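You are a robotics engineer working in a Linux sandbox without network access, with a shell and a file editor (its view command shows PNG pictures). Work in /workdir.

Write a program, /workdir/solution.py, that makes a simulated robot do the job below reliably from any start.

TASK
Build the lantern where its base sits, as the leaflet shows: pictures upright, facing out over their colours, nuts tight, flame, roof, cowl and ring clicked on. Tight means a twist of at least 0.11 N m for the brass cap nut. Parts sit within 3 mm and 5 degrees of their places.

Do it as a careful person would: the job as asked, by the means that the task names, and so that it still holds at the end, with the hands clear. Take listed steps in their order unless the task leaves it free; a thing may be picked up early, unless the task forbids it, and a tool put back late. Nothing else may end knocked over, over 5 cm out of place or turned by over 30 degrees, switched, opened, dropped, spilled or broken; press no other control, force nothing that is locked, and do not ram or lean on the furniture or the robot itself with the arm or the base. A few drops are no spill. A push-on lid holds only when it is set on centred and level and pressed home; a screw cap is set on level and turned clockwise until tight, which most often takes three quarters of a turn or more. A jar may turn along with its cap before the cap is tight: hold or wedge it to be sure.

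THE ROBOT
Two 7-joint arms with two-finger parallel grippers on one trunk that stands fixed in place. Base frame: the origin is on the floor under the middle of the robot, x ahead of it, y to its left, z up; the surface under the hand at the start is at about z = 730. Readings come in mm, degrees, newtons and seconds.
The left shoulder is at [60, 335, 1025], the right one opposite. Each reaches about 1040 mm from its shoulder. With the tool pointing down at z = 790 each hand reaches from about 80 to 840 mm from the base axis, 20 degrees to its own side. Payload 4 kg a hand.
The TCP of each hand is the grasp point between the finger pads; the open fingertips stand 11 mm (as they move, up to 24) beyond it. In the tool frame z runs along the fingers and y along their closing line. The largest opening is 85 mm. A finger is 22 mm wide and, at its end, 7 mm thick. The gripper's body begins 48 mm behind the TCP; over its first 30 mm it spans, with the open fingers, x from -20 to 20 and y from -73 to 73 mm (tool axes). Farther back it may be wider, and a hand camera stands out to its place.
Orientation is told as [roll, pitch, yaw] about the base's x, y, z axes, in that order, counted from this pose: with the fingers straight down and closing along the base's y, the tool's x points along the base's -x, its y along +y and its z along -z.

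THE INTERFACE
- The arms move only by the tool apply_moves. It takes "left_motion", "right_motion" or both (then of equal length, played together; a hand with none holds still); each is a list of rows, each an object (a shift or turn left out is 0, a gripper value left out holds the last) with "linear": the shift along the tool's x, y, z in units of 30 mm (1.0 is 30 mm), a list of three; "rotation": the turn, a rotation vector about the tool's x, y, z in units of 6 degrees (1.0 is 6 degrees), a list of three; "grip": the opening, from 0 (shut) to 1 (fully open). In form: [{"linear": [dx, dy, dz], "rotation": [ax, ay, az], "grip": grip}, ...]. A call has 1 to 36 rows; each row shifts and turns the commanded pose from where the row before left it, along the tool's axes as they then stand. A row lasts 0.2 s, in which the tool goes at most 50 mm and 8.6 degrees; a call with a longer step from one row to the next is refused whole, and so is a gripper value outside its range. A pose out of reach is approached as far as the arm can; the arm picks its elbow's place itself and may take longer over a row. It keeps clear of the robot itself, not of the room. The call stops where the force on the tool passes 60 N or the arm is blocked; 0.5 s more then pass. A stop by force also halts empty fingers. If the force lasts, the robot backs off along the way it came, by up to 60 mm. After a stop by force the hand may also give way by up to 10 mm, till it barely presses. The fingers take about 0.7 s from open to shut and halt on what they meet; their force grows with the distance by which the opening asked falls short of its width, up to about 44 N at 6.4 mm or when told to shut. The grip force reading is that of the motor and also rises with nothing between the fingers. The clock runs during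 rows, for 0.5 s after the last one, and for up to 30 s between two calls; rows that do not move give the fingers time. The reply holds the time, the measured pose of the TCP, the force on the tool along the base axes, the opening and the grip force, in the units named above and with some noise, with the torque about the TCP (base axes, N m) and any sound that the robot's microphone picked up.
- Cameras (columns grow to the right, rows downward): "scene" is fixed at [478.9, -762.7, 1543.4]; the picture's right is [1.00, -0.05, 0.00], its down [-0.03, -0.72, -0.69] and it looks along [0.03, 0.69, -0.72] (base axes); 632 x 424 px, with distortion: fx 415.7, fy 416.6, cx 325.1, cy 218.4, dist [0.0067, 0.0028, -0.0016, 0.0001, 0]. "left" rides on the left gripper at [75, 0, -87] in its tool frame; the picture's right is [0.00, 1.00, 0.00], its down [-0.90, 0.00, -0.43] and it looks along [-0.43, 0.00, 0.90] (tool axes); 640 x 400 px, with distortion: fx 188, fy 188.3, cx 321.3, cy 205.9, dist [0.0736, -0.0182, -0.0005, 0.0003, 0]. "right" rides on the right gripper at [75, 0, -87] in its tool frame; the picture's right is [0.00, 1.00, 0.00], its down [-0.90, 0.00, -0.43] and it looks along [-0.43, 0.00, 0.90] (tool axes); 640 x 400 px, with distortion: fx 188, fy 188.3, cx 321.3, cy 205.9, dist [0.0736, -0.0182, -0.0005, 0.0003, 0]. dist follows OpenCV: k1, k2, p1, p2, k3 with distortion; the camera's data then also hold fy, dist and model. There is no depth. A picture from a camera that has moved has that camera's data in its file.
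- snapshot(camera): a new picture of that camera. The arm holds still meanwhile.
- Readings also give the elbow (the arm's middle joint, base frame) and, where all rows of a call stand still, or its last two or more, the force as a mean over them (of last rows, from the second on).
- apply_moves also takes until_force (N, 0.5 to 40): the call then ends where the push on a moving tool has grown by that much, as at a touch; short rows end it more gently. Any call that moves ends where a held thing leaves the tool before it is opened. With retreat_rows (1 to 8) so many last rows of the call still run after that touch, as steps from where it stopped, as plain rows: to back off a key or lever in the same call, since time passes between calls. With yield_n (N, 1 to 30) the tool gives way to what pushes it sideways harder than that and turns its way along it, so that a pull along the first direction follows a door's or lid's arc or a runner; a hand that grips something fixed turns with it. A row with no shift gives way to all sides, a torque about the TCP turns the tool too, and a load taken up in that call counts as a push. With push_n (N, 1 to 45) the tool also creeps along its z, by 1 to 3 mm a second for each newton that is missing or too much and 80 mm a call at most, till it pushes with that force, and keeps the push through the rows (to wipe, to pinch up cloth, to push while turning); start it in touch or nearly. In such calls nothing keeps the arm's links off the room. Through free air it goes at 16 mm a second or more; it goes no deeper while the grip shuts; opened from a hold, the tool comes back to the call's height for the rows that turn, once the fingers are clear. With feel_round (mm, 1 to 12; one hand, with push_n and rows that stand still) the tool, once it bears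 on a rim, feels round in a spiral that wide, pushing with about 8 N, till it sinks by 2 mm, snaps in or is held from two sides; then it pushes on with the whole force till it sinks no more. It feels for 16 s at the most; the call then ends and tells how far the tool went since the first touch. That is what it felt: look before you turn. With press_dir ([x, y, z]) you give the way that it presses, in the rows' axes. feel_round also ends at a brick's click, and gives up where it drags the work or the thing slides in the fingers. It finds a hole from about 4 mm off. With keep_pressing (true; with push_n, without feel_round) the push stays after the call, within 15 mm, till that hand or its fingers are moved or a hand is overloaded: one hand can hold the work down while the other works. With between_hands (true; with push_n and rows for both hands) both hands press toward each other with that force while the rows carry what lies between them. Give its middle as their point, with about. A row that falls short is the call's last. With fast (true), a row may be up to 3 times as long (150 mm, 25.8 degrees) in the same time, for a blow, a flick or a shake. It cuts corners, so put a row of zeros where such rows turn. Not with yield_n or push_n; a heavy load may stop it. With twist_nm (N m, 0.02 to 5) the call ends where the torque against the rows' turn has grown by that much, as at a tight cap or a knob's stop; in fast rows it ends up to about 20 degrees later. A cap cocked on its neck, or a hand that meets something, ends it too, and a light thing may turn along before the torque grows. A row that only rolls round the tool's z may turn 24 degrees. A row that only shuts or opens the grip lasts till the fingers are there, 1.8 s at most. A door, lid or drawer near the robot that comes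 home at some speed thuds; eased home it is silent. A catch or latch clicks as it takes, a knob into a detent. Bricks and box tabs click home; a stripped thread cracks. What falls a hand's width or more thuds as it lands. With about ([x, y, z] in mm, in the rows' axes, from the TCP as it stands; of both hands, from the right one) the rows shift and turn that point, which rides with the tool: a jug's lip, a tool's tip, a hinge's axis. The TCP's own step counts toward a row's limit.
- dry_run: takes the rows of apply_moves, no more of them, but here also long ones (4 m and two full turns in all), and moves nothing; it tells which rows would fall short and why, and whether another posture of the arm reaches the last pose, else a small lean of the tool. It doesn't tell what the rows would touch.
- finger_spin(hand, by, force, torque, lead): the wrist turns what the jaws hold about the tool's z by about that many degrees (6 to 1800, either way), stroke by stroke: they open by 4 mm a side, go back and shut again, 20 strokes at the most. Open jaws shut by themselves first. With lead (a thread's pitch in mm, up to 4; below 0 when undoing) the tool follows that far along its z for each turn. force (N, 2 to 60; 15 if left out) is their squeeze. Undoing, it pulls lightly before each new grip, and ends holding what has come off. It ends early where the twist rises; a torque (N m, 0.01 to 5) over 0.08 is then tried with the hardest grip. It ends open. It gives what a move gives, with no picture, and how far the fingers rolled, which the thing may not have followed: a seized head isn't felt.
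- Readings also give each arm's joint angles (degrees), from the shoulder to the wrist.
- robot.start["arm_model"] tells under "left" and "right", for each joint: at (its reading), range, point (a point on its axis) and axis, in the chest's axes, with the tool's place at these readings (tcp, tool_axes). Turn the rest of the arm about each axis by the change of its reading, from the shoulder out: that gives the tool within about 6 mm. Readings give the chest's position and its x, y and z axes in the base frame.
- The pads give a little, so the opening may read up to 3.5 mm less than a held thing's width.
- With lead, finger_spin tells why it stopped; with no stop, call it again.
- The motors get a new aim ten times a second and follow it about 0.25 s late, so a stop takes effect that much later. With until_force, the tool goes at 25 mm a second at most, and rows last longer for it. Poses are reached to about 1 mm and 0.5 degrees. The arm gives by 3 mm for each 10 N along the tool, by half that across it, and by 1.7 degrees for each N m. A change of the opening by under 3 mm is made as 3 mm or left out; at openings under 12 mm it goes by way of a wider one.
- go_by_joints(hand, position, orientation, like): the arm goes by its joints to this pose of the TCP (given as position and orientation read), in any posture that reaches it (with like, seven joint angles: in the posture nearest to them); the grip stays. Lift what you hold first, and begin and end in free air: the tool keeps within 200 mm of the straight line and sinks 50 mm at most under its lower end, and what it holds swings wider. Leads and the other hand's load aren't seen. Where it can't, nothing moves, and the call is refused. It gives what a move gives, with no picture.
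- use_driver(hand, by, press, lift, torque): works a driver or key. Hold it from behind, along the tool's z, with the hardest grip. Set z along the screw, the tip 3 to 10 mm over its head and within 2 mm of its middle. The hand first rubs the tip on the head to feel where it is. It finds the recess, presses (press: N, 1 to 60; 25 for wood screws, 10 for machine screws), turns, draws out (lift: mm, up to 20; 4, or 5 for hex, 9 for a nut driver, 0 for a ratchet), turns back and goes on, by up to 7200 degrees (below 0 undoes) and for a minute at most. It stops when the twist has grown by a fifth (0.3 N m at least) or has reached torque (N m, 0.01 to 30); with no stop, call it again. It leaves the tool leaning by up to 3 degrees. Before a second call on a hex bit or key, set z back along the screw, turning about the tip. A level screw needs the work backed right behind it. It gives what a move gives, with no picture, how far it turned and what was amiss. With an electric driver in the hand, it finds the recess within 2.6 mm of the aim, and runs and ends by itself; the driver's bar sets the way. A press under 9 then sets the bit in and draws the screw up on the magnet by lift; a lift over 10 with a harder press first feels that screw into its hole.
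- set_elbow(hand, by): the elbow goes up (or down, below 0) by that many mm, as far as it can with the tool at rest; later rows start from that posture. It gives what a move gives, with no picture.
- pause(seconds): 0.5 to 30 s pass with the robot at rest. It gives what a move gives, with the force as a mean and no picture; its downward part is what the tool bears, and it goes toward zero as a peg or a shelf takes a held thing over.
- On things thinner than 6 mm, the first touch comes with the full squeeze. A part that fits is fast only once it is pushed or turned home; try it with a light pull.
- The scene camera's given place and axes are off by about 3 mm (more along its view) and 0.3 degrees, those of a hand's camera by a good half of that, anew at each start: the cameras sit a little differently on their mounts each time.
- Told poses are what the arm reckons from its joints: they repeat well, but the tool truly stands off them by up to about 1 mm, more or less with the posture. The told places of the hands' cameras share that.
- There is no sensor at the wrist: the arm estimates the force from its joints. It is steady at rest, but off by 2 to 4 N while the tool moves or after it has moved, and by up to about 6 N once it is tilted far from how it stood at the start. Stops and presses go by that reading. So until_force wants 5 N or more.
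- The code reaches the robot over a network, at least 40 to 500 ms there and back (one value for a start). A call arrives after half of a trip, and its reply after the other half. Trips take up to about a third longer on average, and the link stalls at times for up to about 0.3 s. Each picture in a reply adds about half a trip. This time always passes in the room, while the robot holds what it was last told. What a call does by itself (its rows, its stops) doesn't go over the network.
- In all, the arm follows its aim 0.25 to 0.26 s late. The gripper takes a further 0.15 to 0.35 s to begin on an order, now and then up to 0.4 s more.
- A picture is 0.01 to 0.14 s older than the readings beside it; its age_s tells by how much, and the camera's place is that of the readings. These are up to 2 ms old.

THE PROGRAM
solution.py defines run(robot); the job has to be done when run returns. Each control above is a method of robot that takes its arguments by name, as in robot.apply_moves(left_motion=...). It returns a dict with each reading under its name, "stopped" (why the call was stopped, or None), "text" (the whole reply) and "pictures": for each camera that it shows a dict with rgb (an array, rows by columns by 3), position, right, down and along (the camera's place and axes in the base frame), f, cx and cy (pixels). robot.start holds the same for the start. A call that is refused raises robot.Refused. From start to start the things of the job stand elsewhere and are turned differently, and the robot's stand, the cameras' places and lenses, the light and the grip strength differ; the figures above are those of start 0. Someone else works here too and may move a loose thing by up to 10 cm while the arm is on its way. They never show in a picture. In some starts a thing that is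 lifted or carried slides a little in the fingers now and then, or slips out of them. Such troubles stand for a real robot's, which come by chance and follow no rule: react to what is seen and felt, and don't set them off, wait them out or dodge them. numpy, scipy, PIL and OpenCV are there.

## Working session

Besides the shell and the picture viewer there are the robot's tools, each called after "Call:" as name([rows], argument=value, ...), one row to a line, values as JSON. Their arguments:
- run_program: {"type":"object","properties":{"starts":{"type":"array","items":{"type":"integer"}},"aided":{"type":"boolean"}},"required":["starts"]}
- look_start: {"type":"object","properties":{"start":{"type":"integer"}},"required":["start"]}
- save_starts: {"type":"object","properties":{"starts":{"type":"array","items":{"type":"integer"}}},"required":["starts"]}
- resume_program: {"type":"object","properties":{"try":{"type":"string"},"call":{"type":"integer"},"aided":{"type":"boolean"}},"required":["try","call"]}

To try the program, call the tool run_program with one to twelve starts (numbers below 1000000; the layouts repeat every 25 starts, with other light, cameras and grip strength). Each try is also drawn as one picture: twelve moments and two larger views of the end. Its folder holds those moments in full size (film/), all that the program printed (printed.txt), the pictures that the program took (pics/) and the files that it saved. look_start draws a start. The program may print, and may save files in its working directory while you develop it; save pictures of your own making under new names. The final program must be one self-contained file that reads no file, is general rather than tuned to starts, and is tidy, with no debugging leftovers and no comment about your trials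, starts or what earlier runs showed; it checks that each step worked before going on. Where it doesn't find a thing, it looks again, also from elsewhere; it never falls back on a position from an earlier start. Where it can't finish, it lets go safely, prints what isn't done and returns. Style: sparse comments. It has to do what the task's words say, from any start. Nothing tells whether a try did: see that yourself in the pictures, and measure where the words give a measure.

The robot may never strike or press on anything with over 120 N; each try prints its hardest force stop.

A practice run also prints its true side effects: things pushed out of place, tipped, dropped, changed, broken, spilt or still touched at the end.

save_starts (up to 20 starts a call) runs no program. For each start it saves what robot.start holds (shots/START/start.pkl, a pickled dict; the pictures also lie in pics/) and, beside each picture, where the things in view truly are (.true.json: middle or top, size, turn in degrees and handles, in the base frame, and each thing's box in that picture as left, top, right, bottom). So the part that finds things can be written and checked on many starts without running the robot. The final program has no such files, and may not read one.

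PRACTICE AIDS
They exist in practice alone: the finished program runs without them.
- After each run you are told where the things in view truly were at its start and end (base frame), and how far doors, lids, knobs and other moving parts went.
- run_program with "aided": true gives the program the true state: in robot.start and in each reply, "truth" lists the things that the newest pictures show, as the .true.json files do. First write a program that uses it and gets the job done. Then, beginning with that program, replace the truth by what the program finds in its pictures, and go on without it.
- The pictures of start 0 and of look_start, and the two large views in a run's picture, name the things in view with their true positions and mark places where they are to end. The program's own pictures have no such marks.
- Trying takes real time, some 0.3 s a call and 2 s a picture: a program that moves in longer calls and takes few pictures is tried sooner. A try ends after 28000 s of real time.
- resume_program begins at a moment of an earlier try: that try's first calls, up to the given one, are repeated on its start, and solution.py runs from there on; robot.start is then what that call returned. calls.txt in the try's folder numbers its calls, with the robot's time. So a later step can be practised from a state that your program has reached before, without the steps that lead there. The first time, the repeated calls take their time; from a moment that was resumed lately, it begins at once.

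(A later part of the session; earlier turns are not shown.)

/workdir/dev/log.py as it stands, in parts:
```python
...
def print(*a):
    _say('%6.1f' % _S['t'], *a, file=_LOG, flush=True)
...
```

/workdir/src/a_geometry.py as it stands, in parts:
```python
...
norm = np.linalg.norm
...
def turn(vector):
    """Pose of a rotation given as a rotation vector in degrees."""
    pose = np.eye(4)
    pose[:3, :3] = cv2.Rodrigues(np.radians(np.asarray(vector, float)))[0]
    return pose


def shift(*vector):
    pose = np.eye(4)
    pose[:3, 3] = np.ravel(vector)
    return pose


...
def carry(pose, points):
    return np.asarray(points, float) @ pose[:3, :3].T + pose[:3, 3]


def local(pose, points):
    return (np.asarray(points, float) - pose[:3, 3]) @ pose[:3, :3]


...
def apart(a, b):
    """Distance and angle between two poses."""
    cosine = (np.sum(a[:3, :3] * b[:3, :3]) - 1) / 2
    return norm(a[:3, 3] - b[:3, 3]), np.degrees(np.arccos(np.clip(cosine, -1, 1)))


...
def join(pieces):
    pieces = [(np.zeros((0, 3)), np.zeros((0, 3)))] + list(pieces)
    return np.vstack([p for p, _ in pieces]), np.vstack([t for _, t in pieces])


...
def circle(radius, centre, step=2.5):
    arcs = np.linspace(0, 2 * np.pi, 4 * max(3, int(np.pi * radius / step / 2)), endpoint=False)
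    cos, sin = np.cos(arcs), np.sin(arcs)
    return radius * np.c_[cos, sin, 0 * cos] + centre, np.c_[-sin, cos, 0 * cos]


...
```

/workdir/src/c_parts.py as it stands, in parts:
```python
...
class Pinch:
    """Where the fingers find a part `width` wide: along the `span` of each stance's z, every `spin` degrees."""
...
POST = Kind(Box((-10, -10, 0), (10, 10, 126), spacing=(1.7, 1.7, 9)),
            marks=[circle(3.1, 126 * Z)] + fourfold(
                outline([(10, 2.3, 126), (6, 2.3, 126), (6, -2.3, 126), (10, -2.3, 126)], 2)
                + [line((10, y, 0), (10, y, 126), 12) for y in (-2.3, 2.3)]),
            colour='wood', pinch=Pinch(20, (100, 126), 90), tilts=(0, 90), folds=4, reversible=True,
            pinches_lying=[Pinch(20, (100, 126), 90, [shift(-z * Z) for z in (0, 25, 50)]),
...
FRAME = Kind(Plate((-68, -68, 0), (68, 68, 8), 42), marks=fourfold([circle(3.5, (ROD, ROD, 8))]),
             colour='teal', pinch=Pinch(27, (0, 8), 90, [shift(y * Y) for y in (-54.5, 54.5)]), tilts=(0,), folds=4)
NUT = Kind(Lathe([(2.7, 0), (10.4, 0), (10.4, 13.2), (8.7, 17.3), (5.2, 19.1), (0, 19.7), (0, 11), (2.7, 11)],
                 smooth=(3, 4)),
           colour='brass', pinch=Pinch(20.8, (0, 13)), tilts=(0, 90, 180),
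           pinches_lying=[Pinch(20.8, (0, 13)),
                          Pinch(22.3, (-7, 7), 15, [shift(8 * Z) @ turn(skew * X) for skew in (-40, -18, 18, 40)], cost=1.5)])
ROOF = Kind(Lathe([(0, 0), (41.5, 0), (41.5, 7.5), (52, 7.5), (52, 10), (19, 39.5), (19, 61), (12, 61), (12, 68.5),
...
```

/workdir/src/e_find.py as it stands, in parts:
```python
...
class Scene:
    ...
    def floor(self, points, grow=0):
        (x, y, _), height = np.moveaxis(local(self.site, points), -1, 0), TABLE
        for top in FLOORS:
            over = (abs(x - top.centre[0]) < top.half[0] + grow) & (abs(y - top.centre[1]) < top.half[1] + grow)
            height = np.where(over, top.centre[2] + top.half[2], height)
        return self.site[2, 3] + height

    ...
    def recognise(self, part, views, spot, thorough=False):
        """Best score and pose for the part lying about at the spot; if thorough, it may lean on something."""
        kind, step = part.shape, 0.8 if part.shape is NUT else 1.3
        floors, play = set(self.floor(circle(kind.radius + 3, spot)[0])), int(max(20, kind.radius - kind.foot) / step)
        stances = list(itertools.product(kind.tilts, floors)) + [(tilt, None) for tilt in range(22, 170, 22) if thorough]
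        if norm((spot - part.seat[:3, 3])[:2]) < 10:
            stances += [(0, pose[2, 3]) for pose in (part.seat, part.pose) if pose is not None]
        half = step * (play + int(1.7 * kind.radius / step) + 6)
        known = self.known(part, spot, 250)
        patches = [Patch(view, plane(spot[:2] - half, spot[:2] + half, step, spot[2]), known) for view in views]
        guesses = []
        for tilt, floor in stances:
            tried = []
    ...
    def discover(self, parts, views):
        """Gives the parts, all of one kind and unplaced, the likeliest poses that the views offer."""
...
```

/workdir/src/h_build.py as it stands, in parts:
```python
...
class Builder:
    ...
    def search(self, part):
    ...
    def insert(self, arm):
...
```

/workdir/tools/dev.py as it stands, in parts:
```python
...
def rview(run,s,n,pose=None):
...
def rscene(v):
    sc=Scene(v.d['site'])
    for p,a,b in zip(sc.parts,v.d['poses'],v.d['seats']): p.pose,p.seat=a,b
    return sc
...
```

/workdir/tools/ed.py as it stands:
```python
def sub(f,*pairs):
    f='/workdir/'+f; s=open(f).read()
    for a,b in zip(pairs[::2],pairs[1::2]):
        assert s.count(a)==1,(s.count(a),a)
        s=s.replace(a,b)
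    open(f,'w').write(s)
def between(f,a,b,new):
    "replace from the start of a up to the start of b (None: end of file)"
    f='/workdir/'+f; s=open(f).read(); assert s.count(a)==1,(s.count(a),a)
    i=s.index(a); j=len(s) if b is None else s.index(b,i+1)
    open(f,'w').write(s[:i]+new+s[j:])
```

```bash
cd /workdir && python - <<'E'
import sys; sys.path.insert(0,'tools')
from ed import *
sub('src/e_find.py','''        floors, play = set(self.floor(circle(kind.radius + 3, spot)[0])), int(max(20, kind.radius - kind.foot) / step)
''','''        floors = set(self.floor(join(circle(share * kind.radius + 3, spot) for share in (0.5, 1))[0]))
        play = int(max(20, kind.radius - kind.foot) / step)
''')
sub('src/c_parts.py','Pinch(22.3,','Pinch(23.2,')
E
cat > /tmp/t.py <<'E'
import sys,time; sys.path.insert(0,'/workdir/tools')
from dev import *
rs=np.random.RandomState(0)
for ns in (120,121,122),(123,124,125):
  for k in range(6):
    V=[rview(21,409,n) for n in ns]; sc=rscene(V[0]); true=sc.site@shift(55,-281,-8)@turn(-3*Z)
    W=shift(true[:3,3])@turn(rs.uniform(-8,8)*Z)@shift(-true[:3,3]); true=W@true
    for v in V: v.told=W@v.told; v.d['site']=W@v.d['site']; v.d['poses']=[None if p is None else W@p for p in v.d['poses']]
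    sc=rscene(V[0]); part=sc.parts[12]; t0=time.time()
    if k<4: s,p=sc.recognise(part,V,carry(true,FRAME.centre)+rs.uniform(-20,20,3)*(1,1,0))
    else: part.pose=None; sc.discover([part],V); s,p=0,part.pose
    print(ns[0],'%.2f'%s,None if p is None else (p[:3,3]-true[:3,3],round(min(apart(p@r,true)[1] for r in FRAME.repeats),1)),'%.0fs'%(time.time()-t0))
E
OMP_NUM_THREADS=1 python /tmp/t.py
```

```text
120 0.82 (array([-0.08,  0.69,  0.17]), np.float64(0.3)) 3s
120 0.82 (array([-0.07,  0.7 ,  0.17]), np.float64(0.3)) 3s
120 0.79 (array([-0.12,  0.64,  0.18]), np.float64(0.3)) 3s
120 0.82 (array([-0.08,  0.68,  0.17]), np.float64(0.3)) 3s
120 0.00 None 24s
120 0.00 None 24s
123 0.85 (array([0.39, 0.35, 0.18]), np.float64(0.4)) 3s
123 0.85 (array([0.44, 0.29, 0.17]), np.float64(0.4)) 3s
123 0.85 (array([0.49, 0.22, 0.18]), np.float64(0.4)) 3s
123 0.85 (array([0.47, 0.25, 0.18]), np.float64(0.4)) 3s
123 0.00 None 25s
123 0.00 None 25s
```

```bash
cd /workdir && cat > tools/fallen.py <<'E'
"""Cases of fallen parts: groups of inspect views with the truth of the part sought."""
import sys,re,time; sys.path.insert(0,'/workdir/tools')
from dev import *
def groups(run,s):
    out=[]; cur=[]; name=None
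    for l in open(f'/workdir/runs/{run:03d}_start{s}/log.txt'):
        if m:=re.search(r'DROPPED (.*) row',l): name=m[1]; cur=[]; first=True
        if name and (m:=re.search(r' look (\d+) . .*inspect',l)): cur.append(int(m[1]))
        if cur and ('recognise' in l or 'PANEL ' in l): out.append((run,s,name,cur)); cur=[]; name=None
    return out
def load(run,s,name,ns):
    V=[rview(run,s,n) for n in ns]; sc=rscene(V[0])
    part=next(p for p in sc.parts if p.name==name and (p.pose is None or apart(p.pose,p.seat)[0]>6 or p.shape not in (POST,NUT)))
    T=[t for v in V for t in v.truth or [] if name in t['name'] and all(q is part or q.pose is None or q.name!=name or norm(q.centre-t['centre'])>8 for q in sc.parts)]
    return V,sc,part,T[0] if T else None
if __name__=='__main__':
    L=[]
    for s in map(int,sys.argv[2:]):
        for g in groups(int(sys.argv[1]),s):
            V,sc,part,t=load(*g)
            print(s,g[2],g[3],t and (np.round(local(sc.site,t['centre'])),t['tilt']),'guess off',t and int(norm((part.centre-t['centre'])[:2])))
E
python tools/fallen.py 17 201 203 205 207 209 211
```

```text
201 post [22, 23, 24] (array([134., 237., -10.]), 90) guess off 89
201 post [32, 33, 34] (array([162., 142., -19.]), 90) guess off 99
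201 post [42, 43, 44] (array([134., 207.,  10.]), 90) guess off 30
201 post [92, 93, 94] (array([ 42., 266.,  31.]), 47) guess off 96
203 post [22, 23, 24] (array([86., 77., 43.]), 0) guess off 2
203 post [34, 35, 36] (array([ 99., 215.,  43.]), 0) guess off 7
203 post [72, 73, 74] (array([ 26., 134.,  43.]), 0) guess off 18
203 post [84, 85, 86] (array([118., 429., -15.]), 93) guess off 95
205 post [22, 23, 24] (array([100., 154.,  44.]), 0) guess off 10
205 post [34, 35, 36] (array([ 85., 168.,  44.]), 0) guess off 10
205 post [46, 47, 48] (array([ 31., 142.,  44.]), 0) guess off 9
205 post [58, 59, 60] (array([ 32., 158.,  -9.]), 90) guess off 133
207 post [22, 23, 24] (array([163.,  12., -14.]), 94) guess off 91
207 post [38, 39, 40] (array([157., 266., -19.]), 90) guess off 71
207 post [48, 49, 50] (array([ 39., 232.,  40.]), 28) guess off 123
207 post [85, 86, 87] (array([187., 348., -14.]), 95) guess off 86
209 post [22, 23, 24] (array([ 99., 156.,  43.]), 0) guess off 1
209 post [34, 35, 36] (array([ 88., 226.,  66.]), 15) guess off 15
211 post [22, 23, 24] (array([157.,  57., -11.]), 96) guess off 81
211 post [42, 43, 44] (array([100., 275.,  44.]), 0) guess off 0
211 post [58, 59, 60] (array([ 29., 197.,  44.]), 19) guess off 31
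```

```bash
cd /workdir && ls && wc -l src/*.py && cat tools/mk.sh && ls tools exp dev runs | head -150
```

```text
__pycache__
dev
exp
old
pics
runs
shots
solution.py
src
start0
tools
  289 src/a_geometry.py
   50 src/b_hand.py
  152 src/c_parts.py
  248 src/d_view.py
  244 src/e_find.py
  234 src/f_arm.py
  232 src/g_plan.py
  497 src/h_build.py
 1946 total
#!/bin/bash
cd /workdir; cat src/*.py dev/log.py "$@" > solution.py; python -m py_compile solution.py && wc -l solution.py
dev:
log.py

exp:
drop.py
e1.py
e2.py
e3.py
e4.py
e5.py
e6.py
e7.py
e8.py
lib0.py
lib1.py
x14.py
x17.py
x19.py

runs:
002_start1
004_start0
005_start0
006_start0
007_start0
008_start0
009_start0
010_start1
010_start10
010_start12
010_start19
010_start2
010_start22
010_start23
010_start4
010_start5
010_start6
010_start8
010_start9
011_start0
013_start0
013_start11
013_start2
013_start23
013_start8
014_start13
014_start14
014_start15
014_start16
014_start17
014_start18
014_start20
014_start21
014_start24
014_start3
014_start5
014_start7
015_start0
015_start1
015_start10
015_start16
015_start19
015_start21
015_start23
015_start24
015_start3
015_start4
015_start6
015_start9
016_start100
016_start101
016_start102
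016_start105
016_start108
016_start112
016_start115
016_start118
016_start121
016_start122
016_start123
016_start124
017_start200
017_start201
017_start202
017_start203
017_start204
017_start205
017_start206
017_start207
017_start208
017_start209
017_start210
017_start211
018_start300
018_start301
018_start303
018_start307
018_start310
018_start311
018_start313
018_start314
018_start317
018_start320
018_start321
018_start324
019_start0
020_start0
021_start400
021_start402
021_start403
021_start404
021_start405
021_start406
021_start409
021_start412
021_start416
021_start419
021_start422
021_start423

tools:
all.sh
cal0.py
cal1.py
cal_start0.pkl
cam.py
chk.py
conf.py
conf2.py
det.py
dev.py
ed.py
ev.sh
fake.py
fallen.py
flips.py
found0.pkl
found1.pkl
found10.pkl
found11.pkl
found12.pkl
found13.pkl
found14.pkl
found15.pkl
found16.pkl
found17.pkl
found18.pkl
found19.pkl
found2.pkl
found20.pkl
```

```bash
cd /workdir && cat src/a_*.py src/b_*.py
```

```text
"""Builds the printed lantern with two arms and their hand cameras. Units: mm, degrees, N."""
import contextlib
import functools
import heapq
import itertools
import re

import cv2
import numpy as np
from scipy import ndimage
from scipy.spatial import cKDTree
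from scipy.spatial.transform import Rotation

X, Y, Z = np.eye(3)
norm = np.linalg.norm


# ---------------------------------------------------------------- poses

def turn(vector):
    """Pose of a rotation given as a rotation vector in degrees."""
    pose = np.eye(4)
    pose[:3, :3] = cv2.Rodrigues(np.radians(np.asarray(vector, float)))[0]
    return pose


def shift(*vector):
    pose = np.eye(4)
    pose[:3, 3] = np.ravel(vector)
    return pose


def inverse(pose):
    result = np.eye(4)
    result[:3, :3] = pose[:3, :3].T
    result[:3, 3] = -pose[:3, 3] @ pose[:3, :3]
    return result


def carry(pose, points):
    return np.asarray(points, float) @ pose[:3, :3].T + pose[:3, 3]


def local(pose, points):
    return (np.asarray(points, float) - pose[:3, 3]) @ pose[:3, :3]


def carry_all(poses, points):
    return points @ poses[:, :3, :3].transpose(0, 2, 1) + poses[:, None, :3, 3]


def coordinates(pose, points):
    """Local x, y and z of many points, as three rows."""
    return pose[:3, :3].T @ points.T - (pose[:3, 3] @ pose[:3, :3])[:, None]


def rotation_vector(pose):
    return np.degrees(Rotation.from_matrix(pose[:3, :3]).as_rotvec())


def nudge(step):
    return shift(step[:3]) @ turn(step[3:])


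def combined(*families):
    """All products of one pose from each family."""
    return functools.reduce(lambda a, b: (np.asarray(a)[:, None] @ b).reshape(-1, 4, 4), families)


def apart(a, b):
    """Distance and angle between two poses."""
    cosine = (np.sum(a[:3, :3] * b[:3, :3]) - 1) / 2
    return norm(a[:3, 3] - b[:3, 3]), np.degrees(np.arccos(np.clip(cosine, -1, 1)))


def unit(vector):
    return vector / np.maximum(norm(vector, axis=-1, keepdims=True), 1e-9)


def angle(a, b):
    return np.degrees(np.arccos(np.clip(unit(a) @ unit(b), -1, 1)))


def swing(a, b):
    """Rotation vector of the shortest turn from direction a to direction b."""
    axis = np.cross(a, b)
    if norm(axis) < 1e-9:
        axis = np.cross(a, X if abs(unit(a)[0]) < 0.9 else Y)
    return unit(axis) * angle(a, b)


def bearing(vector):
    return np.degrees(np.arctan2(vector[1], vector[0]))


def towards(degrees):
    return np.array([np.cos(np.radians(degrees)), np.sin(np.radians(degrees)), 0.0])


def multiples(low, high, step):
    return step * np.arange(np.ceil(low / step), np.floor(high / step) + 1)


def spaced(a, b, step):
    """Middles of equal pieces, about `step` long, of the stretch from a to b."""
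    a, b = np.asarray(a, float), np.asarray(b, float)
    count = max(1, int(round(norm(b - a) / step)))
    return a + np.multiply.outer((np.arange(count) + 0.5) / count, b - a)


# ---------------------------------------------------------------- shapes

def join(pieces):
    pieces = [(np.zeros((0, 3)), np.zeros((0, 3)))] + list(pieces)
    return np.vstack([p for p, _ in pieces]), np.vstack([t for _, t in pieces])


def line(a, b, step=2.5):
    """Points and tangents along a straight edge."""
    points = spaced(a, b, step)
    return points, np.tile(unit(np.subtract(b, a)), (len(points), 1))


def circle(radius, centre, step=2.5):
    arcs = np.linspace(0, 2 * np.pi, 4 * max(3, int(np.pi * radius / step / 2)), endpoint=False)
    cos, sin = np.cos(arcs), np.sin(arcs)
    return radius * np.c_[cos, sin, 0 * cos] + centre, np.c_[-sin, cos, 0 * cos]


class Box:
    def __init__(self, low, high, pose=np.eye(4), spacing=(4, 4, 4)):
        self.half, self.spacing = np.abs(np.subtract(high, low)) / 2, spacing
        self.pose = pose @ shift(np.add(low, high) / 2)
        self.hulls = [carry(self.pose, list(itertools.product(*zip(-self.half, self.half))))]

    def distance(self, points):
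        beyond = np.abs(coordinates(self.pose, points)) - self.half[:, None]
        return norm(np.maximum(beyond, 0), axis=0) + np.minimum(beyond.max(0), 0)

    def contour(self, eye):
        edges = []
        for axis, a, b in itertools.product(range(3), (-1, 1), (-1, 1)):
            ends = [carry(self.pose, np.roll([end, a, b], axis) * self.half) for end in (-1, 1)]
            edges.append(line(*ends, self.spacing[axis]))
        return join(edges)

    def surface(self, step):
        ticks = [np.linspace(-h, h, int(np.ceil(2 * h / step)) + 1) for h in self.half]
        grid = np.stack(np.meshgrid(*ticks), -1).reshape(-1, 3)
        return carry(self.pose, grid[(np.abs(grid) > self.half - 1e-6).any(1)])


class Drum(Box):
    """The cylinder about z that fills a box, for quick distances."""

    def distance(self, points):
        x, y, z = coordinates(self.pose, points)
        return np.maximum(np.hypot(x, y) - self.half[0], np.abs(z) - self.half[2])


class Lathe:
    """Solid of revolution about z with a closed, counter-clockwise (radius, height) profile."""

    def __init__(self, profile, pose=np.eye(4), smooth=()):
        self.corners, self.pose, self.smooth = np.array(profile, float), pose, smooth
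        self.sides = [(a, b) for a, b in zip(self.corners, np.roll(self.corners, -1, 0)) if a[0] + b[0] > 0]
        self.hulls = [carry(pose, join(circle(r, z * Z, 6) for r, z in side)[0])
                      for side in self.sides if side[1][1] > side[0][1]]

    def distance(self, points):
        x, y, z = coordinates(self.pose, points)
        r = np.hypot(x, y)
        nearest, inside = np.full(r.shape, np.inf), np.zeros(r.shape, bool)
        for a, b in self.sides:
            (dr, dz), pr, pz = b - a, r - a[0], z - a[1]
            along = np.clip((pr * dr + pz * dz) / (dr * dr + dz * dz), 0, 1)
            nearest = np.minimum(nearest, np.hypot(pr - along * dr, pz - along * dz))
            if dz:
                inside ^= ((a[1] > z) != (b[1] > z)) & (pr < pz * dr / dz)
        return np.where(inside, -nearest, nearest)

    def contour(self, eye):
        eye = local(self.pose, eye)
        reach, facing = max(np.hypot(*eye[:2]), 1e-6), bearing(eye)
        slopes = np.roll(self.corners, -1, 0) - self.corners
        edges = []
        for i, (r, z) in enumerate(self.corners):
            if r:
                points, tangents = circle(r, z * Z, 2)
                out = points[:, :2] @ eye[:2] / r - r
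                before, after = (dz * out > dr * (eye[2] - z) for dr, dz in slopes[[i - 1, i]])
                shows = before ^ after if i in self.smooth else before | after
                edges.append((points[shows], tangents[shows]))
        for a, b in self.sides:
            dr, dz = b - a
            grazing = (a[0] + dr / dz * (eye[2] - a[1])) / reach if dz else np.inf
            if abs(grazing) < 1:
                for sign in (-1, 1):
                    out = towards(facing + sign * np.degrees(np.arccos(grazing)))
                    edges.append(line(a[0] * out + a[1] * Z, b[0] * out + b[1] * Z, 1.8))
        points, tangents = join(edges)
        return carry(self.pose, points), tangents @ self.pose[:3, :3].T

    def surface(self, step):
        rings = [c for a, b in self.sides for c in np.linspace(a, b, int(norm(b - a) / step) + 1, endpoint=False)]
        return carry(self.pose, join(circle(r, z * Z, step) for r, z in rings + [self.corners[-1]])[0])


class Plate(Box):
    """Box with a round hole along z."""

    def __init__(self, low, high, hole):
        super().__init__(low, high)
        self.hole = hole

    def distance(self, points):
        return np.maximum(super().distance(points), self.hole - np.hypot(*coordinates(self.pose, points)[:2]))

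    def rims(self, step):
        return [circle(self.hole, self.pose[:3, 3] + side * self.half[2] * Z, step) for side in (-1, 1)]

    def contour(self, eye):
        return join([super().contour(eye)] + self.rims(4))

    def surface(self, step):
        points = super().surface(step)
        return np.vstack([points[self.distance(points) < 0.01], join(self.rims(step))[0]])


class Hoop:
    """Round wire bent to a circle about z."""

    def __init__(self, radius, wire, pose):
        self.radius, self.wire, self.pose = radius, wire, pose
        cuts = [carry(pose, [(radius + wire * r) * towards(a) + wire * z * Z for r, z, _ in circle(1, 0 * Z)[0][::2]])
                for a in range(0, 361, 15)]
        self.hulls = [np.vstack(pair) for pair in zip(cuts, cuts[1:])]

    def distance(self, points):
        x, y, z = coordinates(self.pose, points)
        return np.hypot(np.hypot(x, y) - self.radius, z) - self.wire

    def contour(self, eye):
        core, tangents = circle(self.radius, 0 * Z)
        core, tangents = carry(self.pose, core), tangents @ self.pose[:3, :3].T
        out = self.wire * unit(np.cross(tangents, core - eye))
        return join([(core + out, tangents), (core - out, tangents)])

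    def surface(self, step):
        return np.vstack([hull[:len(hull) // 2] for hull in self.hulls])


class Shape:
    """Union of solids, with further edges that show on their faces."""

    def __init__(self, *solids, marks=()):
        self.solids, self.marks = solids, join(marks)
        self.hulls = [hull for solid in solids for hull in solid.hulls]
        self.corners = np.vstack(self.hulls)
        self.half = np.ptp(self.corners, axis=0) / 2
        self.centre = self.corners.min(0) + self.half
        self.radius = norm(self.corners - self.centre, axis=1).max()

    def distance(self, points):
        return np.min([solid.distance(points) for solid in self.solids], 0)

    def contour(self, eye):
        return join([solid.contour(eye) for solid in self.solids] + [self.marks])

    def points(self):
        return np.vstack([solid.surface(5 if self.radius < 150 else 14) for solid in self.solids])

    def hides(self, eye, points, margin):
        """Which sight lines from the points to the eye come nearer to the shape than `margin`."""
        span, ways = norm(eye - points, axis=1), unit(eye - points)
        closest = np.sum((self.centre - points) * ways, 1)
        miss = norm(points + closest[:, None] * ways - self.centre, axis=1)
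        chord = np.sqrt(np.maximum((self.radius + 3) ** 2 - miss ** 2, 0))
        gone, end = np.maximum(closest - chord, 1.0), np.minimum(closest + chord, span)
        hidden = np.zeros(len(points), bool)
        for _ in range(60):
            live = np.flatnonzero(~hidden & (gone < end))
            if not len(live):
                break
            room = self.distance(points[live] + gone[live, None] * ways[live]) - margin
            hidden[live] = room < 0
            gone[live] += np.maximum(room, 0.6 + 0.03 * gone[live])
        return hidden


# ---------------------------------------------------------------- the hand

FULL_GAP = 85.0
CAMERA_AT = np.array([75.0, 0.0, -87.0])
DOWN = np.diag([-1.0, 1.0, -1.0, 1.0])
PAD_EDGES = join(line(np.multiply(a, (1, side, 1)), np.multiply(b, (1, side, 1)), step) for side in (-1, 1)
                 for a, b, step in [((-11, 42.6, -20), (-11, 42.6, 5), 3), ((-8, 42.6, 11), (7, 42.6, 11), 3),
                                    ((8.5, 44.5, 10), (8.5, 48, 10), 0.5)])


def fingertip(gap):
    """How far the fingertips stand beyond the TCP at this opening."""
    return np.sqrt(57.15 ** 2 - (gap / 2 - 4.9) ** 2) - 33.0


def link(a, b, half_width, half_thickness):
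    dy, dz = np.subtract(b, a)
    pose = shift(0, *a) @ turn(X * np.degrees(np.arctan2(-dy, dz)))
    return Box((-half_width, -half_thickness, -4), (half_width, half_thickness, np.hypot(dy, dz) + 4.5), pose)


@functools.lru_cache(None)
def finger_shape(gap):
    tip, half = fingertip(gap), gap / 2
    closing = np.radians(41.1) - np.arcsin((half - 4.9) / 57.15)
    knee = np.array([30.6 + 31.7 * np.cos(closing - 0.12), -83.5 + 31.7 * np.sin(closing - 0.12)])
    solids = [Box((-16, -20, -70), (16, 20, -48)), Box((-21, -40, -100), (21, 40, -58))]
    for s in (-1, 1):
        solids += [Box((-11, s * half, tip - 38), (11, s * (half + 7.5), tip)),
                   Box((-7.5, s * (half + 2), tip - 45), (7.5, s * (half + 13.5), tip - 8)),
                   link((s * (half + 8), tip - 45), (s * (half + 25), tip - 51), 13.5, 6.5),
                   link((s * 13, -77), (s * (half + 7.8), tip - 45), 19.5, 6.5),
                   link(knee * (s, 1), (s * (half + 25), tip - 51), 13.5, 6.5),
                   link((s * 30.6, -83.5), knee * (s, 1), 13.5, 7)]
    return Shape(*solids)


WRIST_BOXES = (Drum((-42, -42, -160), (42, 42, -98)),
               Drum((-46, -46, -350), (46, 46, -160)),
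               Box((-60, -18, -125), (-36, 18, -84)),
               Box((40, -47, -192), (86, 47, -133)),
               Box((35, -12, -122), (70, 12, -100)),
               Box((-18, -18, -30), (18, 18, 1), shift(CAMERA_AT) @ turn(-25.5 * Y)))


@functools.lru_cache(None)
def hand_shape(gap):
    return Shape(*finger_shape(gap).solids, *WRIST_BOXES)
```

```bash
cd /workdir && cat src/c_*.py src/d_*.py
```

```text
# ---------------------------------------------------------------- the kit
# Places are told from the middle of the base's top, with x towards the blue mark.

QUARTERS = [turn(90 * k * Z) for k in range(4)]
TABLE, BOARD = -29.0, -20.0
BOARD_LOW, BOARD_HIGH = np.array([-200.0, -370.0]), np.array([140.0, 370.0])
ROD, ROD_TOP, THREAD, PITCH = 55.0, 136.5, 5.3, 0.8
STRIPE = 11.6
CORNERS = [(ROD, -ROD), (ROD, ROD), (-ROD, -ROD), (-ROD, ROD)]


def fourfold(edges):
    points, tangents = join(edges)
    return [(carry(quarter, points), carry(quarter, tangents)) for quarter in QUARTERS]


def outline(corners, step):
    return [line(a, b, step) for a, b in zip(corners, corners[1:])]


def cylinder(radius, low, high, x=0, y=0):
    return Lathe([(0, low), (radius, low), (radius, high), (0, high)], shift(x, y, 0))


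class Pinch:
    """Where the fingers find a part `width` wide: along the `span` of each stance's z, every `spin` degrees."""

    def __init__(self, width, span, spin=10, stances=(np.eye(4),), clearance=1.4, cost=0):
        self.width, self.span, self.stances, self.clearance, self.cost = width, span, stances, clearance, cost
        self.spins = np.array([turn(degrees * Z) for degrees in range(0, 360, spin)])


class Kind(Shape):
    """A sort of part with its foot at z = 0. It looks the same `folds` times about z and can rest at the `tilts`."""

    def __init__(self, *solids, colour, pinch, tilts, folds=36, pinches_lying=(), plain=(), marks=(), reversible=False):
        super().__init__(*solids, *plain, marks=marks)
        self.colour, self.coloured, self.tilts, self.folds = colour, Shape(*solids), tilts, folds
        self.pinch, self.pinches_lying, self.foot = pinch, pinches_lying or [pinch], self.hulls[0][:, 1].max()
        self.repeats = [turn(360 / folds * k * Z) for k in range(folds)]
        self.flips = [np.eye(4), shift(2 * self.centre) @ turn(180 * X)][:1 + reversible]


CUP = Kind(Lathe([(0, 0), (24, 0), (24, 23), (19.5, 23), (19.5, 4), (0, 4)]),
           colour='brass', pinch=Pinch(48, (0, 23)), tilts=(0, 90, 180))
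BODY = Kind(Lathe([(0, 0), (19, 0), (19, 40), (13.3, 40), (13.3, 4), (0, 4)]),
            colour='cream', pinch=Pinch(38, (0, 40)), tilts=(0, 90, 180))
BATTERY = Kind(cylinder(13, 0, 34.5), plain=[cylinder(13, 34.5, 48.5), cylinder(4, 48, 50)],
               colour='blue', pinch=Pinch(26, (0, 48.5)), tilts=(0, 90))
FLAME = Kind(Lathe([(13.3, 0), (19, 0), (19, 23), (0, 23), (0, 17), (13.3, 17)]),
             plain=[Lathe([(0, 22), (3.2, 22), (3.2, 26), (5.7, 32), (0.6, 47), (0, 47)], smooth=(2, 3, 4))],
             colour='cream', pinch=Pinch(38, (0, 23)), tilts=(0, 90, 128))
POST = Kind(Box((-10, -10, 0), (10, 10, 126), spacing=(1.7, 1.7, 9)),
            marks=[circle(3.1, 126 * Z)] + fourfold(
                outline([(10, 2.3, 126), (6, 2.3, 126), (6, -2.3, 126), (10, -2.3, 126)], 2)
                + [line((10, y, 0), (10, y, 126), 12) for y in (-2.3, 2.3)]),
            colour='wood', pinch=Pinch(20, (100, 126), 90), tilts=(0, 90), folds=4, reversible=True,
            pinches_lying=[Pinch(20, (100, 126), 90, [shift(-z * Z) for z in (0, 25, 50)]),
                           Pinch(22.5, (100, 126), 90, [shift(-z * Z) @ turn(skew * Z) for z in (0, 25, 50)
                                                        for skew in (-20, 20)], cost=2)])
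PANEL = Kind(Box((-48, -1.5, 0), (48, 1.5, 116)), colour='cream', tilts=(0,), folds=1,
             marks=[line((-48, 1.5, z), (48, 1.5, z), 4) for z in (STRIPE, 116 - STRIPE)],
             pinch=Pinch(3, (86, 116), 180, [shift(x * X) for x in (0, -10, 10, -20, 20)]))
FRAME = Kind(Plate((-68, -68, 0), (68, 68, 8), 42), marks=fourfold([circle(3.5, (ROD, ROD, 8))]),
             colour='teal', pinch=Pinch(27, (0, 8), 90, [shift(y * Y) for y in (-54.5, 54.5)]), tilts=(0,), folds=4)
NUT = Kind(Lathe([(2.7, 0), (10.4, 0), (10.4, 13.2), (8.7, 17.3), (5.2, 19.1), (0, 19.7), (0, 11), (2.7, 11)],
                 smooth=(3, 4)),
           colour='brass', pinch=Pinch(20.8, (0, 13)), tilts=(0, 90, 180),
           pinches_lying=[Pinch(20.8, (0, 13)),
                          Pinch(23.2, (-7, 7), 15, [shift(8 * Z) @ turn(skew * X) for skew in (-40, -18, 18, 40)], cost=1.5)])
ROOF = Kind(Lathe([(0, 0), (41.5, 0), (41.5, 7.5), (52, 7.5), (52, 10), (19, 39.5), (19, 61), (12, 61), (12, 68.5),
                   (0, 68.5)]),
            colour='copper', pinch=Pinch(38, (40, 61)), tilts=(0, 123))
COWL = Kind(Lathe([(12.3, 0), (25, 0), (25, 10), (19.4, 15.5), (9, 19.5), (0, 20), (0, 8), (12.3, 8)], smooth=(3, 4)),
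            plain=[cylinder(3.2, 19, 28)], colour='teal', pinch=Pinch(50, (0, 10)), tilts=(0, 141))
RING = Kind(Lathe([(3.4, 0), (8.9, 0), (8.9, 15), (0, 15), (0, 9), (3.4, 9)]),
            Hoop(17.8, 2.1, shift(34 * Z) @ turn(90 * X)), colour='brass', tilts=(0, 100), folds=2,
            pinch=Pinch(4.4, (17, 54), 180),
            pinches_lying=[Pinch(40.4, (29, 37), 180, [turn(90 * Z)], -0.5), Pinch(17.8, (0, 15)),
                           Pinch(54.6, (-3, 3), 180, [shift(26 * Z) @ turn(100 * X) @ turn(90 * Y) @ flip
                                                      for flip in QUARTERS[::2]], -1)])

BASE = Shape(Box((-74, -74, BOARD), (74, 74, -8)), Plate((-74, -74, -12), (74, 74, 0), 24.5))
BASE_BORDERS = join(fourfold([line((59.9, -28, 0.65), (59.9, 28, 0.65), 4)]
                             + [line((63, y, 0.65), (69, y, 0.65), 2) for y in (-31.55, 31.55)]))
BASE_EDGES = join(fourfold([line((74, 38 * s, 0), (74, 70 * s, 0), 4) for s in (-1, 1)]))
RODS = [Shape(cylinder(2.5, -8, ROD_TOP, x, y)) for x, y in CORNERS]
RACKS = [shift(x, y, BOARD) @ turn(90 * Z) for x in (-100, 5) for y in (190, 305)]
PEGS = [(100, y) for y in (155, 215, 275, 335)]
RAILS = [Shape(Box((x - 6, -370, BOARD), (x + 6, -200, -8))) for x in (30, 80)]
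JIG = ([BASE, *RODS, *RAILS, Shape(cylinder(3, BOARD, BOARD + 9, -35, -135))]
       + [Shape(cylinder(2.6, BOARD, BOARD + 36, x, y)) for x, y in PEGS]
       + [Shape(Box((74, -30, BOARD), (83, 30, -8), quarter)) for quarter in QUARTERS]
       + [Shape(*(Box((-40, 2.5 * side, 0), (40, 14 * side, 18), rack) for side in (-1, 1))) for rack in RACKS])
FLOORS = [Shape(Box((*BOARD_LOW, TABLE), (*BOARD_HIGH, BOARD))), *RAILS, BASE]
MARKS = ('blue', 'magenta', 'green', 'orange')


class Thing:
    def __init__(self, shape, pose=None):
        self.shape, self.pose = shape, pose

    @property
    def centre(self):
        return carry(self.pose, self.shape.centre)

    def hides(self, eye, points, margin):
        return self.shape.hides(local(self.pose, eye), local(self.pose, points), margin)


class Part(Thing):
    """It first meets its mates `entry` above its seat, and ends with its lowest `sunk` out of the fingers' reach.

    A part that clicks has a `knob`: its width, and the height of the shoulder under it that the fingertips press on.
    """

    def __init__(self, name, kind, seat, entry, sunk=0, mates=(), knob=None, stand=None, mark=None):
        super().__init__(kind, stand)
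        self.name, self.seat, self.entry, self.sunk = name, seat, entry, sunk
        self.mates, self.knob, self.mark = list(mates), knob, mark
        self.certain, self.guided = stand is not None, entry > 100
        self.inspected = self.astray = self.placed = self.done = False
        self.origin, self.detours, self.tried = None, 0, []

    @property
    def spot(self):
        return carry(self.pose, self.shape.coloured.centre)


def leaflet(site):
    """The parts in the order of the leaflet's steps."""
    def at(*place):
        return site @ shift(*place)

    cup = Part('candle cup', CUP, at(0, 0, -8), 8, sunk=8)
    body = Part('candle body', BODY, at(0, 0, -4), 19, sunk=19, mates=[cup])
    battery = Part('battery', BATTERY, at(0, 0, 0), 36, sunk=36, mates=[body])
    flame = Part('flame top', FLAME, at(0, 0, 36), 14, mates=[battery, body], knob=(11.4, 23))
    posts = [Part('post', POST, at(*corner, -8), ROD_TOP + 8, stand=at(*peg, BOARD)) for corner, peg in zip(CORNERS, PEGS)]
    panels = []
    for picture, mark in ('flower', 'magenta'), ('wave', 'blue'), ('sun', 'orange'), ('leaf', 'green'):
        seat = site @ QUARTERS[MARKS.index(mark)] @ shift(ROD * X) @ turn(-90 * Z)
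        beside = [post for post in posts if apart(post.seat, seat)[0] < 70]
        panels.append(Part(picture + ' panel', PANEL, seat, 118, mates=beside, mark=mark))
    frame = Part('top frame', FRAME, at(0, 0, 118), ROD_TOP - 118, sunk=-11, stand=at(55, -285, -8))
    nuts = [Part('cap nut', NUT, at(x, y, 126 + THREAD), ROD_TOP - 126 - THREAD, sunk=-4) for x, y in CORNERS]
    roof = Part('roof', ROOF, at(0, 0, 118.5), 7.5, mates=[frame], knob=(24, 61))
    cowl = Part('cowl', COWL, at(0, 0, 179.5), 7.5, mates=[roof], knob=(6.4, 20))
    ring = Part('ring', RING, at(0, 0, 199.5) @ turn(90 * Z), 8, mates=[cowl], knob=(4.4, 15))
    return [cup, body, battery, flame, *posts, *panels, frame, *nuts, roof, cowl, ring]


# ---------------------------------------------------------------- pictures

class View:
    """A picture and the place of its camera; a hand's calibration applies to all its pictures."""

    def __init__(self, picture, arm=None):
        self.rgb, self.arm = picture['rgb'].astype(np.float32), arm
        self.focal = np.array([picture['f'], picture.get('fy', picture['f'])])
        self.middle = np.array([picture['cx'], picture['cy']])
        self.distortion = picture.get('dist', np.zeros(5))
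        self.told = shift(picture['position'])
        self.told[:3, :3] = np.transpose([picture['right'], picture['down'], picture['along']])
        self.offset = np.zeros(3)
        self.free = np.ones(self.rgb.shape[:2], np.float32)
        if arm:
            self.on_tool = inverse(arm.pose) @ shift(arm.bias) @ self.told
            self.free -= self.silhouette([Thing(finger_shape(round(arm.gap)), arm.pose)], 3)

    @property
    def pose(self):
        return shift(self.arm.bias + self.offset) @ self.told @ self.arm.mount if self.arm else self.told

    @property
    def eye(self):
        return self.pose[:3, 3]

    def tint(self):
        """Logarithms of red over green, of green over blue and of green."""
        red, green, blue = cv2.split(np.log(cv2.GaussianBlur(self.rgb, (0, 0), 0.7) + 4))
        return np.dstack([red - green, green - blue, green])

    def grain(self):
        return cv2.GaussianBlur(grain(self.tint), (0, 0), 1) * self.free[..., None]

    def project(self, points, pose=None):
        points = local(self.pose if pose is None else pose, points)
        x, y = np.moveaxis(points[..., :2] / np.maximum(points[..., 2:], 1.0), -1, 0)
        k1, k2, p1, p2, k3 = self.distortion
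        r = np.minimum(x * x + y * y, 3.6)
        scale = 1 + r * (k1 + r * (k2 + r * k3)) + 2 * (p1 * np.clip(y, -2, 2) + p2 * np.clip(x, -2, 2))
        return np.stack([x * scale + p2 * r, y * scale + p1 * r], -1) * self.focal + self.middle

    def scale(self, point):
        """Pixels to a millimetre at a point."""
        return self.focal[0] / max(local(self.pose, point)[2], 30)

    def shows(self, points):
        return sample(self.free, self.project(points)) > 0.99

    def silhouette(self, things, grow):
        hulls = [self.project(carry(thing.pose, hull)) for thing in things for hull in thing.shape.hulls]
        return cv2.dilate(fill(hulls, self.rgb.shape[:2]), np.ones((2 * grow + 1,) * 2, np.uint8))

    def agreement(self, points, tangents, poses):
        """For each of many poses, how well the picture's edges run along these."""
        scores = np.zeros(len(poses))
        for first in range(0, len(poses) if len(points) else 0, 1000):
            pixels, ahead = (self.project(carry_all(poses[first:first + 1000], p)) for p in (points, points + tangents))
            scores[first:first + 1000] = np.sum(sample(self.grain, pixels) * doubled(unit(ahead - pixels)), (1, 2))
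        return scores


def doubled(tangents):
    x, y = np.moveaxis(tangents, -1, 0)
    return np.stack([y * y - x * x, -2 * x * y], -1)


def grain(tint):
    """The edges' normals with their angles doubled, so that their sense does not count."""
    along_y, along_x = np.gradient(cv2.GaussianBlur(tint, (0, 0), 0.8) * np.float32((2, 2.5, 1)), axis=(0, 1))
    xx, xy, yy = (np.sum(a * b, 2) for a, b in [(along_x, along_x), (along_x, along_y), (along_y, along_y)])
    return np.dstack([xx - yy, 2 * xy]) / (cv2.dilate(xx + yy, None) + 0.0006)[..., None]


def sample(image, pixels, method=cv2.INTER_LINEAR):
    grid = np.clip(pixels, -9, 9999).astype(np.float32).reshape(len(pixels), -1, 2)
    return cv2.remap(image, grid, None, method).reshape(pixels.shape[:-1] + image.shape[2:])


def fill(hulls, size):
    mask = np.zeros(size, np.float32)
    for hull in hulls:
        corners = np.round(np.clip(hull, -9999, 9999) * 8).astype(np.int32)
        cv2.fillConvexPoly(mask, cv2.convexHull(corners), 1.0, shift=3)
    return mask


def plane(low, high, step, height):
    """Grid of points on a level plane, with x along its rows."""
    x, y = np.meshgrid(*(np.arange(a, b + step / 2, step) for a, b in zip(low, high)))
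    return np.stack([x, y, np.full(x.shape, float(height))], -1)


# ---------------------------------------------------------------- fitting edges

def steps(profiles):
    return norm(ndimage.gaussian_filter1d(profiles, 1.5, axis=1, order=1), axis=2) * 2


def ridges(profiles):
    return -ndimage.gaussian_filter1d(profiles.min(2), 2, axis=1, order=2) * 4


def search(view, pixels, tangents, reach, response):
    """Offset across each edge point to the likeliest edge within reach, and that edge's strength."""
    normals = tangents[:, ::-1] * (-1, 1)
    offsets = np.arange(-np.ceil(reach) - 3, np.ceil(reach) + 3.1, 0.5)
    across = pixels[:, None] + offsets[:, None] * normals[:, None]
    strength = response(sum(sample(view.rgb, across + k * tangents[:, None], cv2.INTER_CUBIC) for k in (-1, 0, 1)) / 3)
    left, here, right = strength[:, :-2], strength[:, 1:-1], strength[:, 2:]
    found = offsets[1:-1] + 0.25 * (left - right) / np.minimum(left - 2 * here + right, -1e-6)
    peaks = np.where((here >= left) & (here > right) & (here > 2.5) & (np.abs(found) <= reach), here, 0)
    best = np.arange(len(pixels)), np.argmax(np.sqrt(peaks) / (1 + (found / reach) ** 2), axis=1)
    return normals, np.where(peaks[best] > 0, found[best], 0), peaks[best]


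def solve_edges(tracks, spread, reaches, trust):
    """Parameters that lay the tracked edges on those pictured, and how well the pictures bear them out.

    A track holds a view, points, tangents, a response, the pixels to a millimetre
    and a function from the parameters and points to pixels.
    """
    values, prior = np.zeros(len(spread)), np.diag(np.square(1 / np.asarray(spread, float)))
    support = [0.0]
    for reach in reaches:
        hessian, gradient, support = prior.copy(), -prior @ values, []
        for view, points, tangents, response, scale, project in tracks:
            pixels, span = project(values, points), max(1.5, reach * scale)
            along = unit(project(values, points + 0.1 * tangents) - pixels)
            normals, misses, strengths = search(view, pixels, along, span, response)
            slopes = np.transpose([np.sum((project(values + step, points) - pixels) * normals, 1) / 0.01
                                   for step in 0.01 * np.eye(len(values))])
            clear = strengths / (strengths + 4)
            weights = clear / (1 + (3.5 * misses / span) ** 2) * trust / max(len(points), 40)
            hessian += slopes.T @ (slopes * weights[:, None])
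            gradient += slopes.T @ (misses * weights)
            support += list(clear / (1 + (misses / max(0.6, 0.4 * scale)) ** 2))
        values += np.linalg.solve(hessian, gradient)
    return values, np.sum(support) / (len(support) + 10)


def unscreened(view, points, screens):
    shown = view.shows(points)
    for screen in screens:
        shown[shown] = ~screen.hides(view.eye, points[shown], 0.3)
    return shown


def visible_edges(view, shape, pose, others=()):
    eye = local(pose, view.eye)
    points, tangents = shape.contour(eye)
    shown = unscreened(view, carry(pose, points), others) & (shape.distance(points) > -0.2)
    shown[shown] = ~shape.hides(eye, points[shown], -0.15)
    return points[shown], tangents[shown]


def fit(shape, pose, views, spread, reach=3.0, frame=None, others=()):
    """Refines a pose by the shape's edges; `spread` is its doubt along and about the axes of `frame`."""
    frame = shift(carry(pose, shape.centre)) if frame is None else frame
    start = inverse(frame) @ pose

    def moved(values):
        return frame @ nudge(values) @ start

    tracks = []
    for view in views:
        points, tangents = visible_edges(view, shape, pose, others)
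        if len(points) > 5:
            tracks.append((view, points, tangents, steps, view.scale(carry(pose, points.mean(0))),
                           lambda values, points, view=view: view.project(carry(moved(values), points))))
    values, support = solve_edges(tracks, spread, np.geomspace(reach, 0.8, 7), 100)
    return moved(values), support


def colouring(kind, pose, views, others):
    """How far the pixels that the part would cover at this pose have its colour."""
    points = carry(pose, kind.coloured.points[::1 + len(kind.coloured.points) // 150])
    tints = [sample(view.tint, view.project(points))[unscreened(view, points, others)] - view.arm.grey for view in views]
    return np.sum(np.minimum(likeness(kind.colour, np.vstack(tints)), 1)) / (sum(map(len, tints)) + 1)


def shortlist(shape, poses, scores, count, gap):
    """The best poses that differ by more than `gap` somewhere on the shape."""
    corners = carry_all(poses, shape.centre + shape.half * [(1, 1, 1), (1, -1, -1), (-1, 1, -1)])
    chosen, scores = [], np.array(scores, float)
    for _ in range(count):
        best = np.argmax(scores)
        chosen.append(poses[best])
        scores[norm(corners - corners[best], axis=2).max(1) <= gap] = -np.inf
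    return chosen


def best_fit(kind, guesses, views, others, frame=None):
    """Pose and support for the best of the guesses; each has a pose, a spread and a handicap."""
    results = []
    for guess, spread, handicap in guesses:
        pose, support = fit(kind, guess, views, spread, 3.5, frame, others)
        results.append((support + 0.3 * colouring(kind, pose, views, others) - handicap, pose, support))
    return max(results, key=lambda result: result[0])[1:]


@functools.lru_cache(None)
def slides(kind):
    """The ways in which a part can slide, pivot and droop between the pads."""
    size = min(kind.radius / 75, 1)
    sideways = [shift(x * X) for x in multiples(-0.6 * kind.half[0], 0.6 * kind.half[0], 1.3 + size)]
    drops = [shift(z * Z) for z in multiples(-30 * np.sqrt(size), 10 * size, 1.3 + size / 2)]
    pivots = [turn(tilt * Y) for tilt in multiples(-45, 45, 2 / size)]
    droops = [turn((x, y, 0)) for x, y in itertools.product(multiples(-12, 12, 2 / size), repeat=2)]
    return np.array(drops), combined(sideways, drops, pivots), combined(drops, droops)


def fit_held(kind, pose, views, others, pads):
    """The pose of a held part, which may have slid from the one expected."""
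    firm, loose = (1, 0.3, 0.3, 0.2, 0.4, 0.3), (1.5, 0.3, 1.5, 0.2, 1.5, 0.3)
    guesses = [(pose, firm, 0), (pose, loose, 0.03)]
    edges = [[rows[::1 + len(rows) // 80] for rows in visible_edges(view, kind, pose, others)] for view in views]
    for family in slides(kind):
        poses = pads @ family @ inverse(pads) @ pose
        scores = sum(view.agreement(*seen, poses) for view, seen in zip(views, edges))
        guesses += [(guess, loose, 0.08) for guess in shortlist(kind, poses, scores, int(np.log(len(poses))) + 1, 3)]
    return best_fit(kind, guesses, views, others, pads)[0]


def calibrate(views, site):
    """Mount error of a hand's camera and the base's pose as that hand finds it."""
    on_tool = np.mean([view.on_tool for view in views], 0)

    def placed(values):
        return shift(values[6:9]) @ site @ turn(values[9] * Z)

    tracks = []
    for view in views:
        tracks.append((view, *PAD_EDGES, steps, 1.2,
                       lambda values, points, view=view: view.project(points, on_tool @ nudge(values[:6]))))
        for (points, tangents), response in (BASE_BORDERS, ridges), (BASE_EDGES, steps):
            shown = view.shows(carry(site, points))
            if shown.any():
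                tracks.append((view, points[shown], tangents[shown], response, view.scale(site[:3, 3]),
                               lambda values, points, view=view:
                               view.project(carry(placed(values), points), view.told @ nudge(values[:6]))))
    spread, reaches = [2, 2, 3, 0.2, 0.2, 0.2, 9, 9, 9, 5], [7, 6, 6, 5, 5, 4, 3, 2, 1, 1, 1]
    values, support = solve_edges(tracks, spread, reaches, 100)
    return nudge(values[:6]), placed(values), support
```

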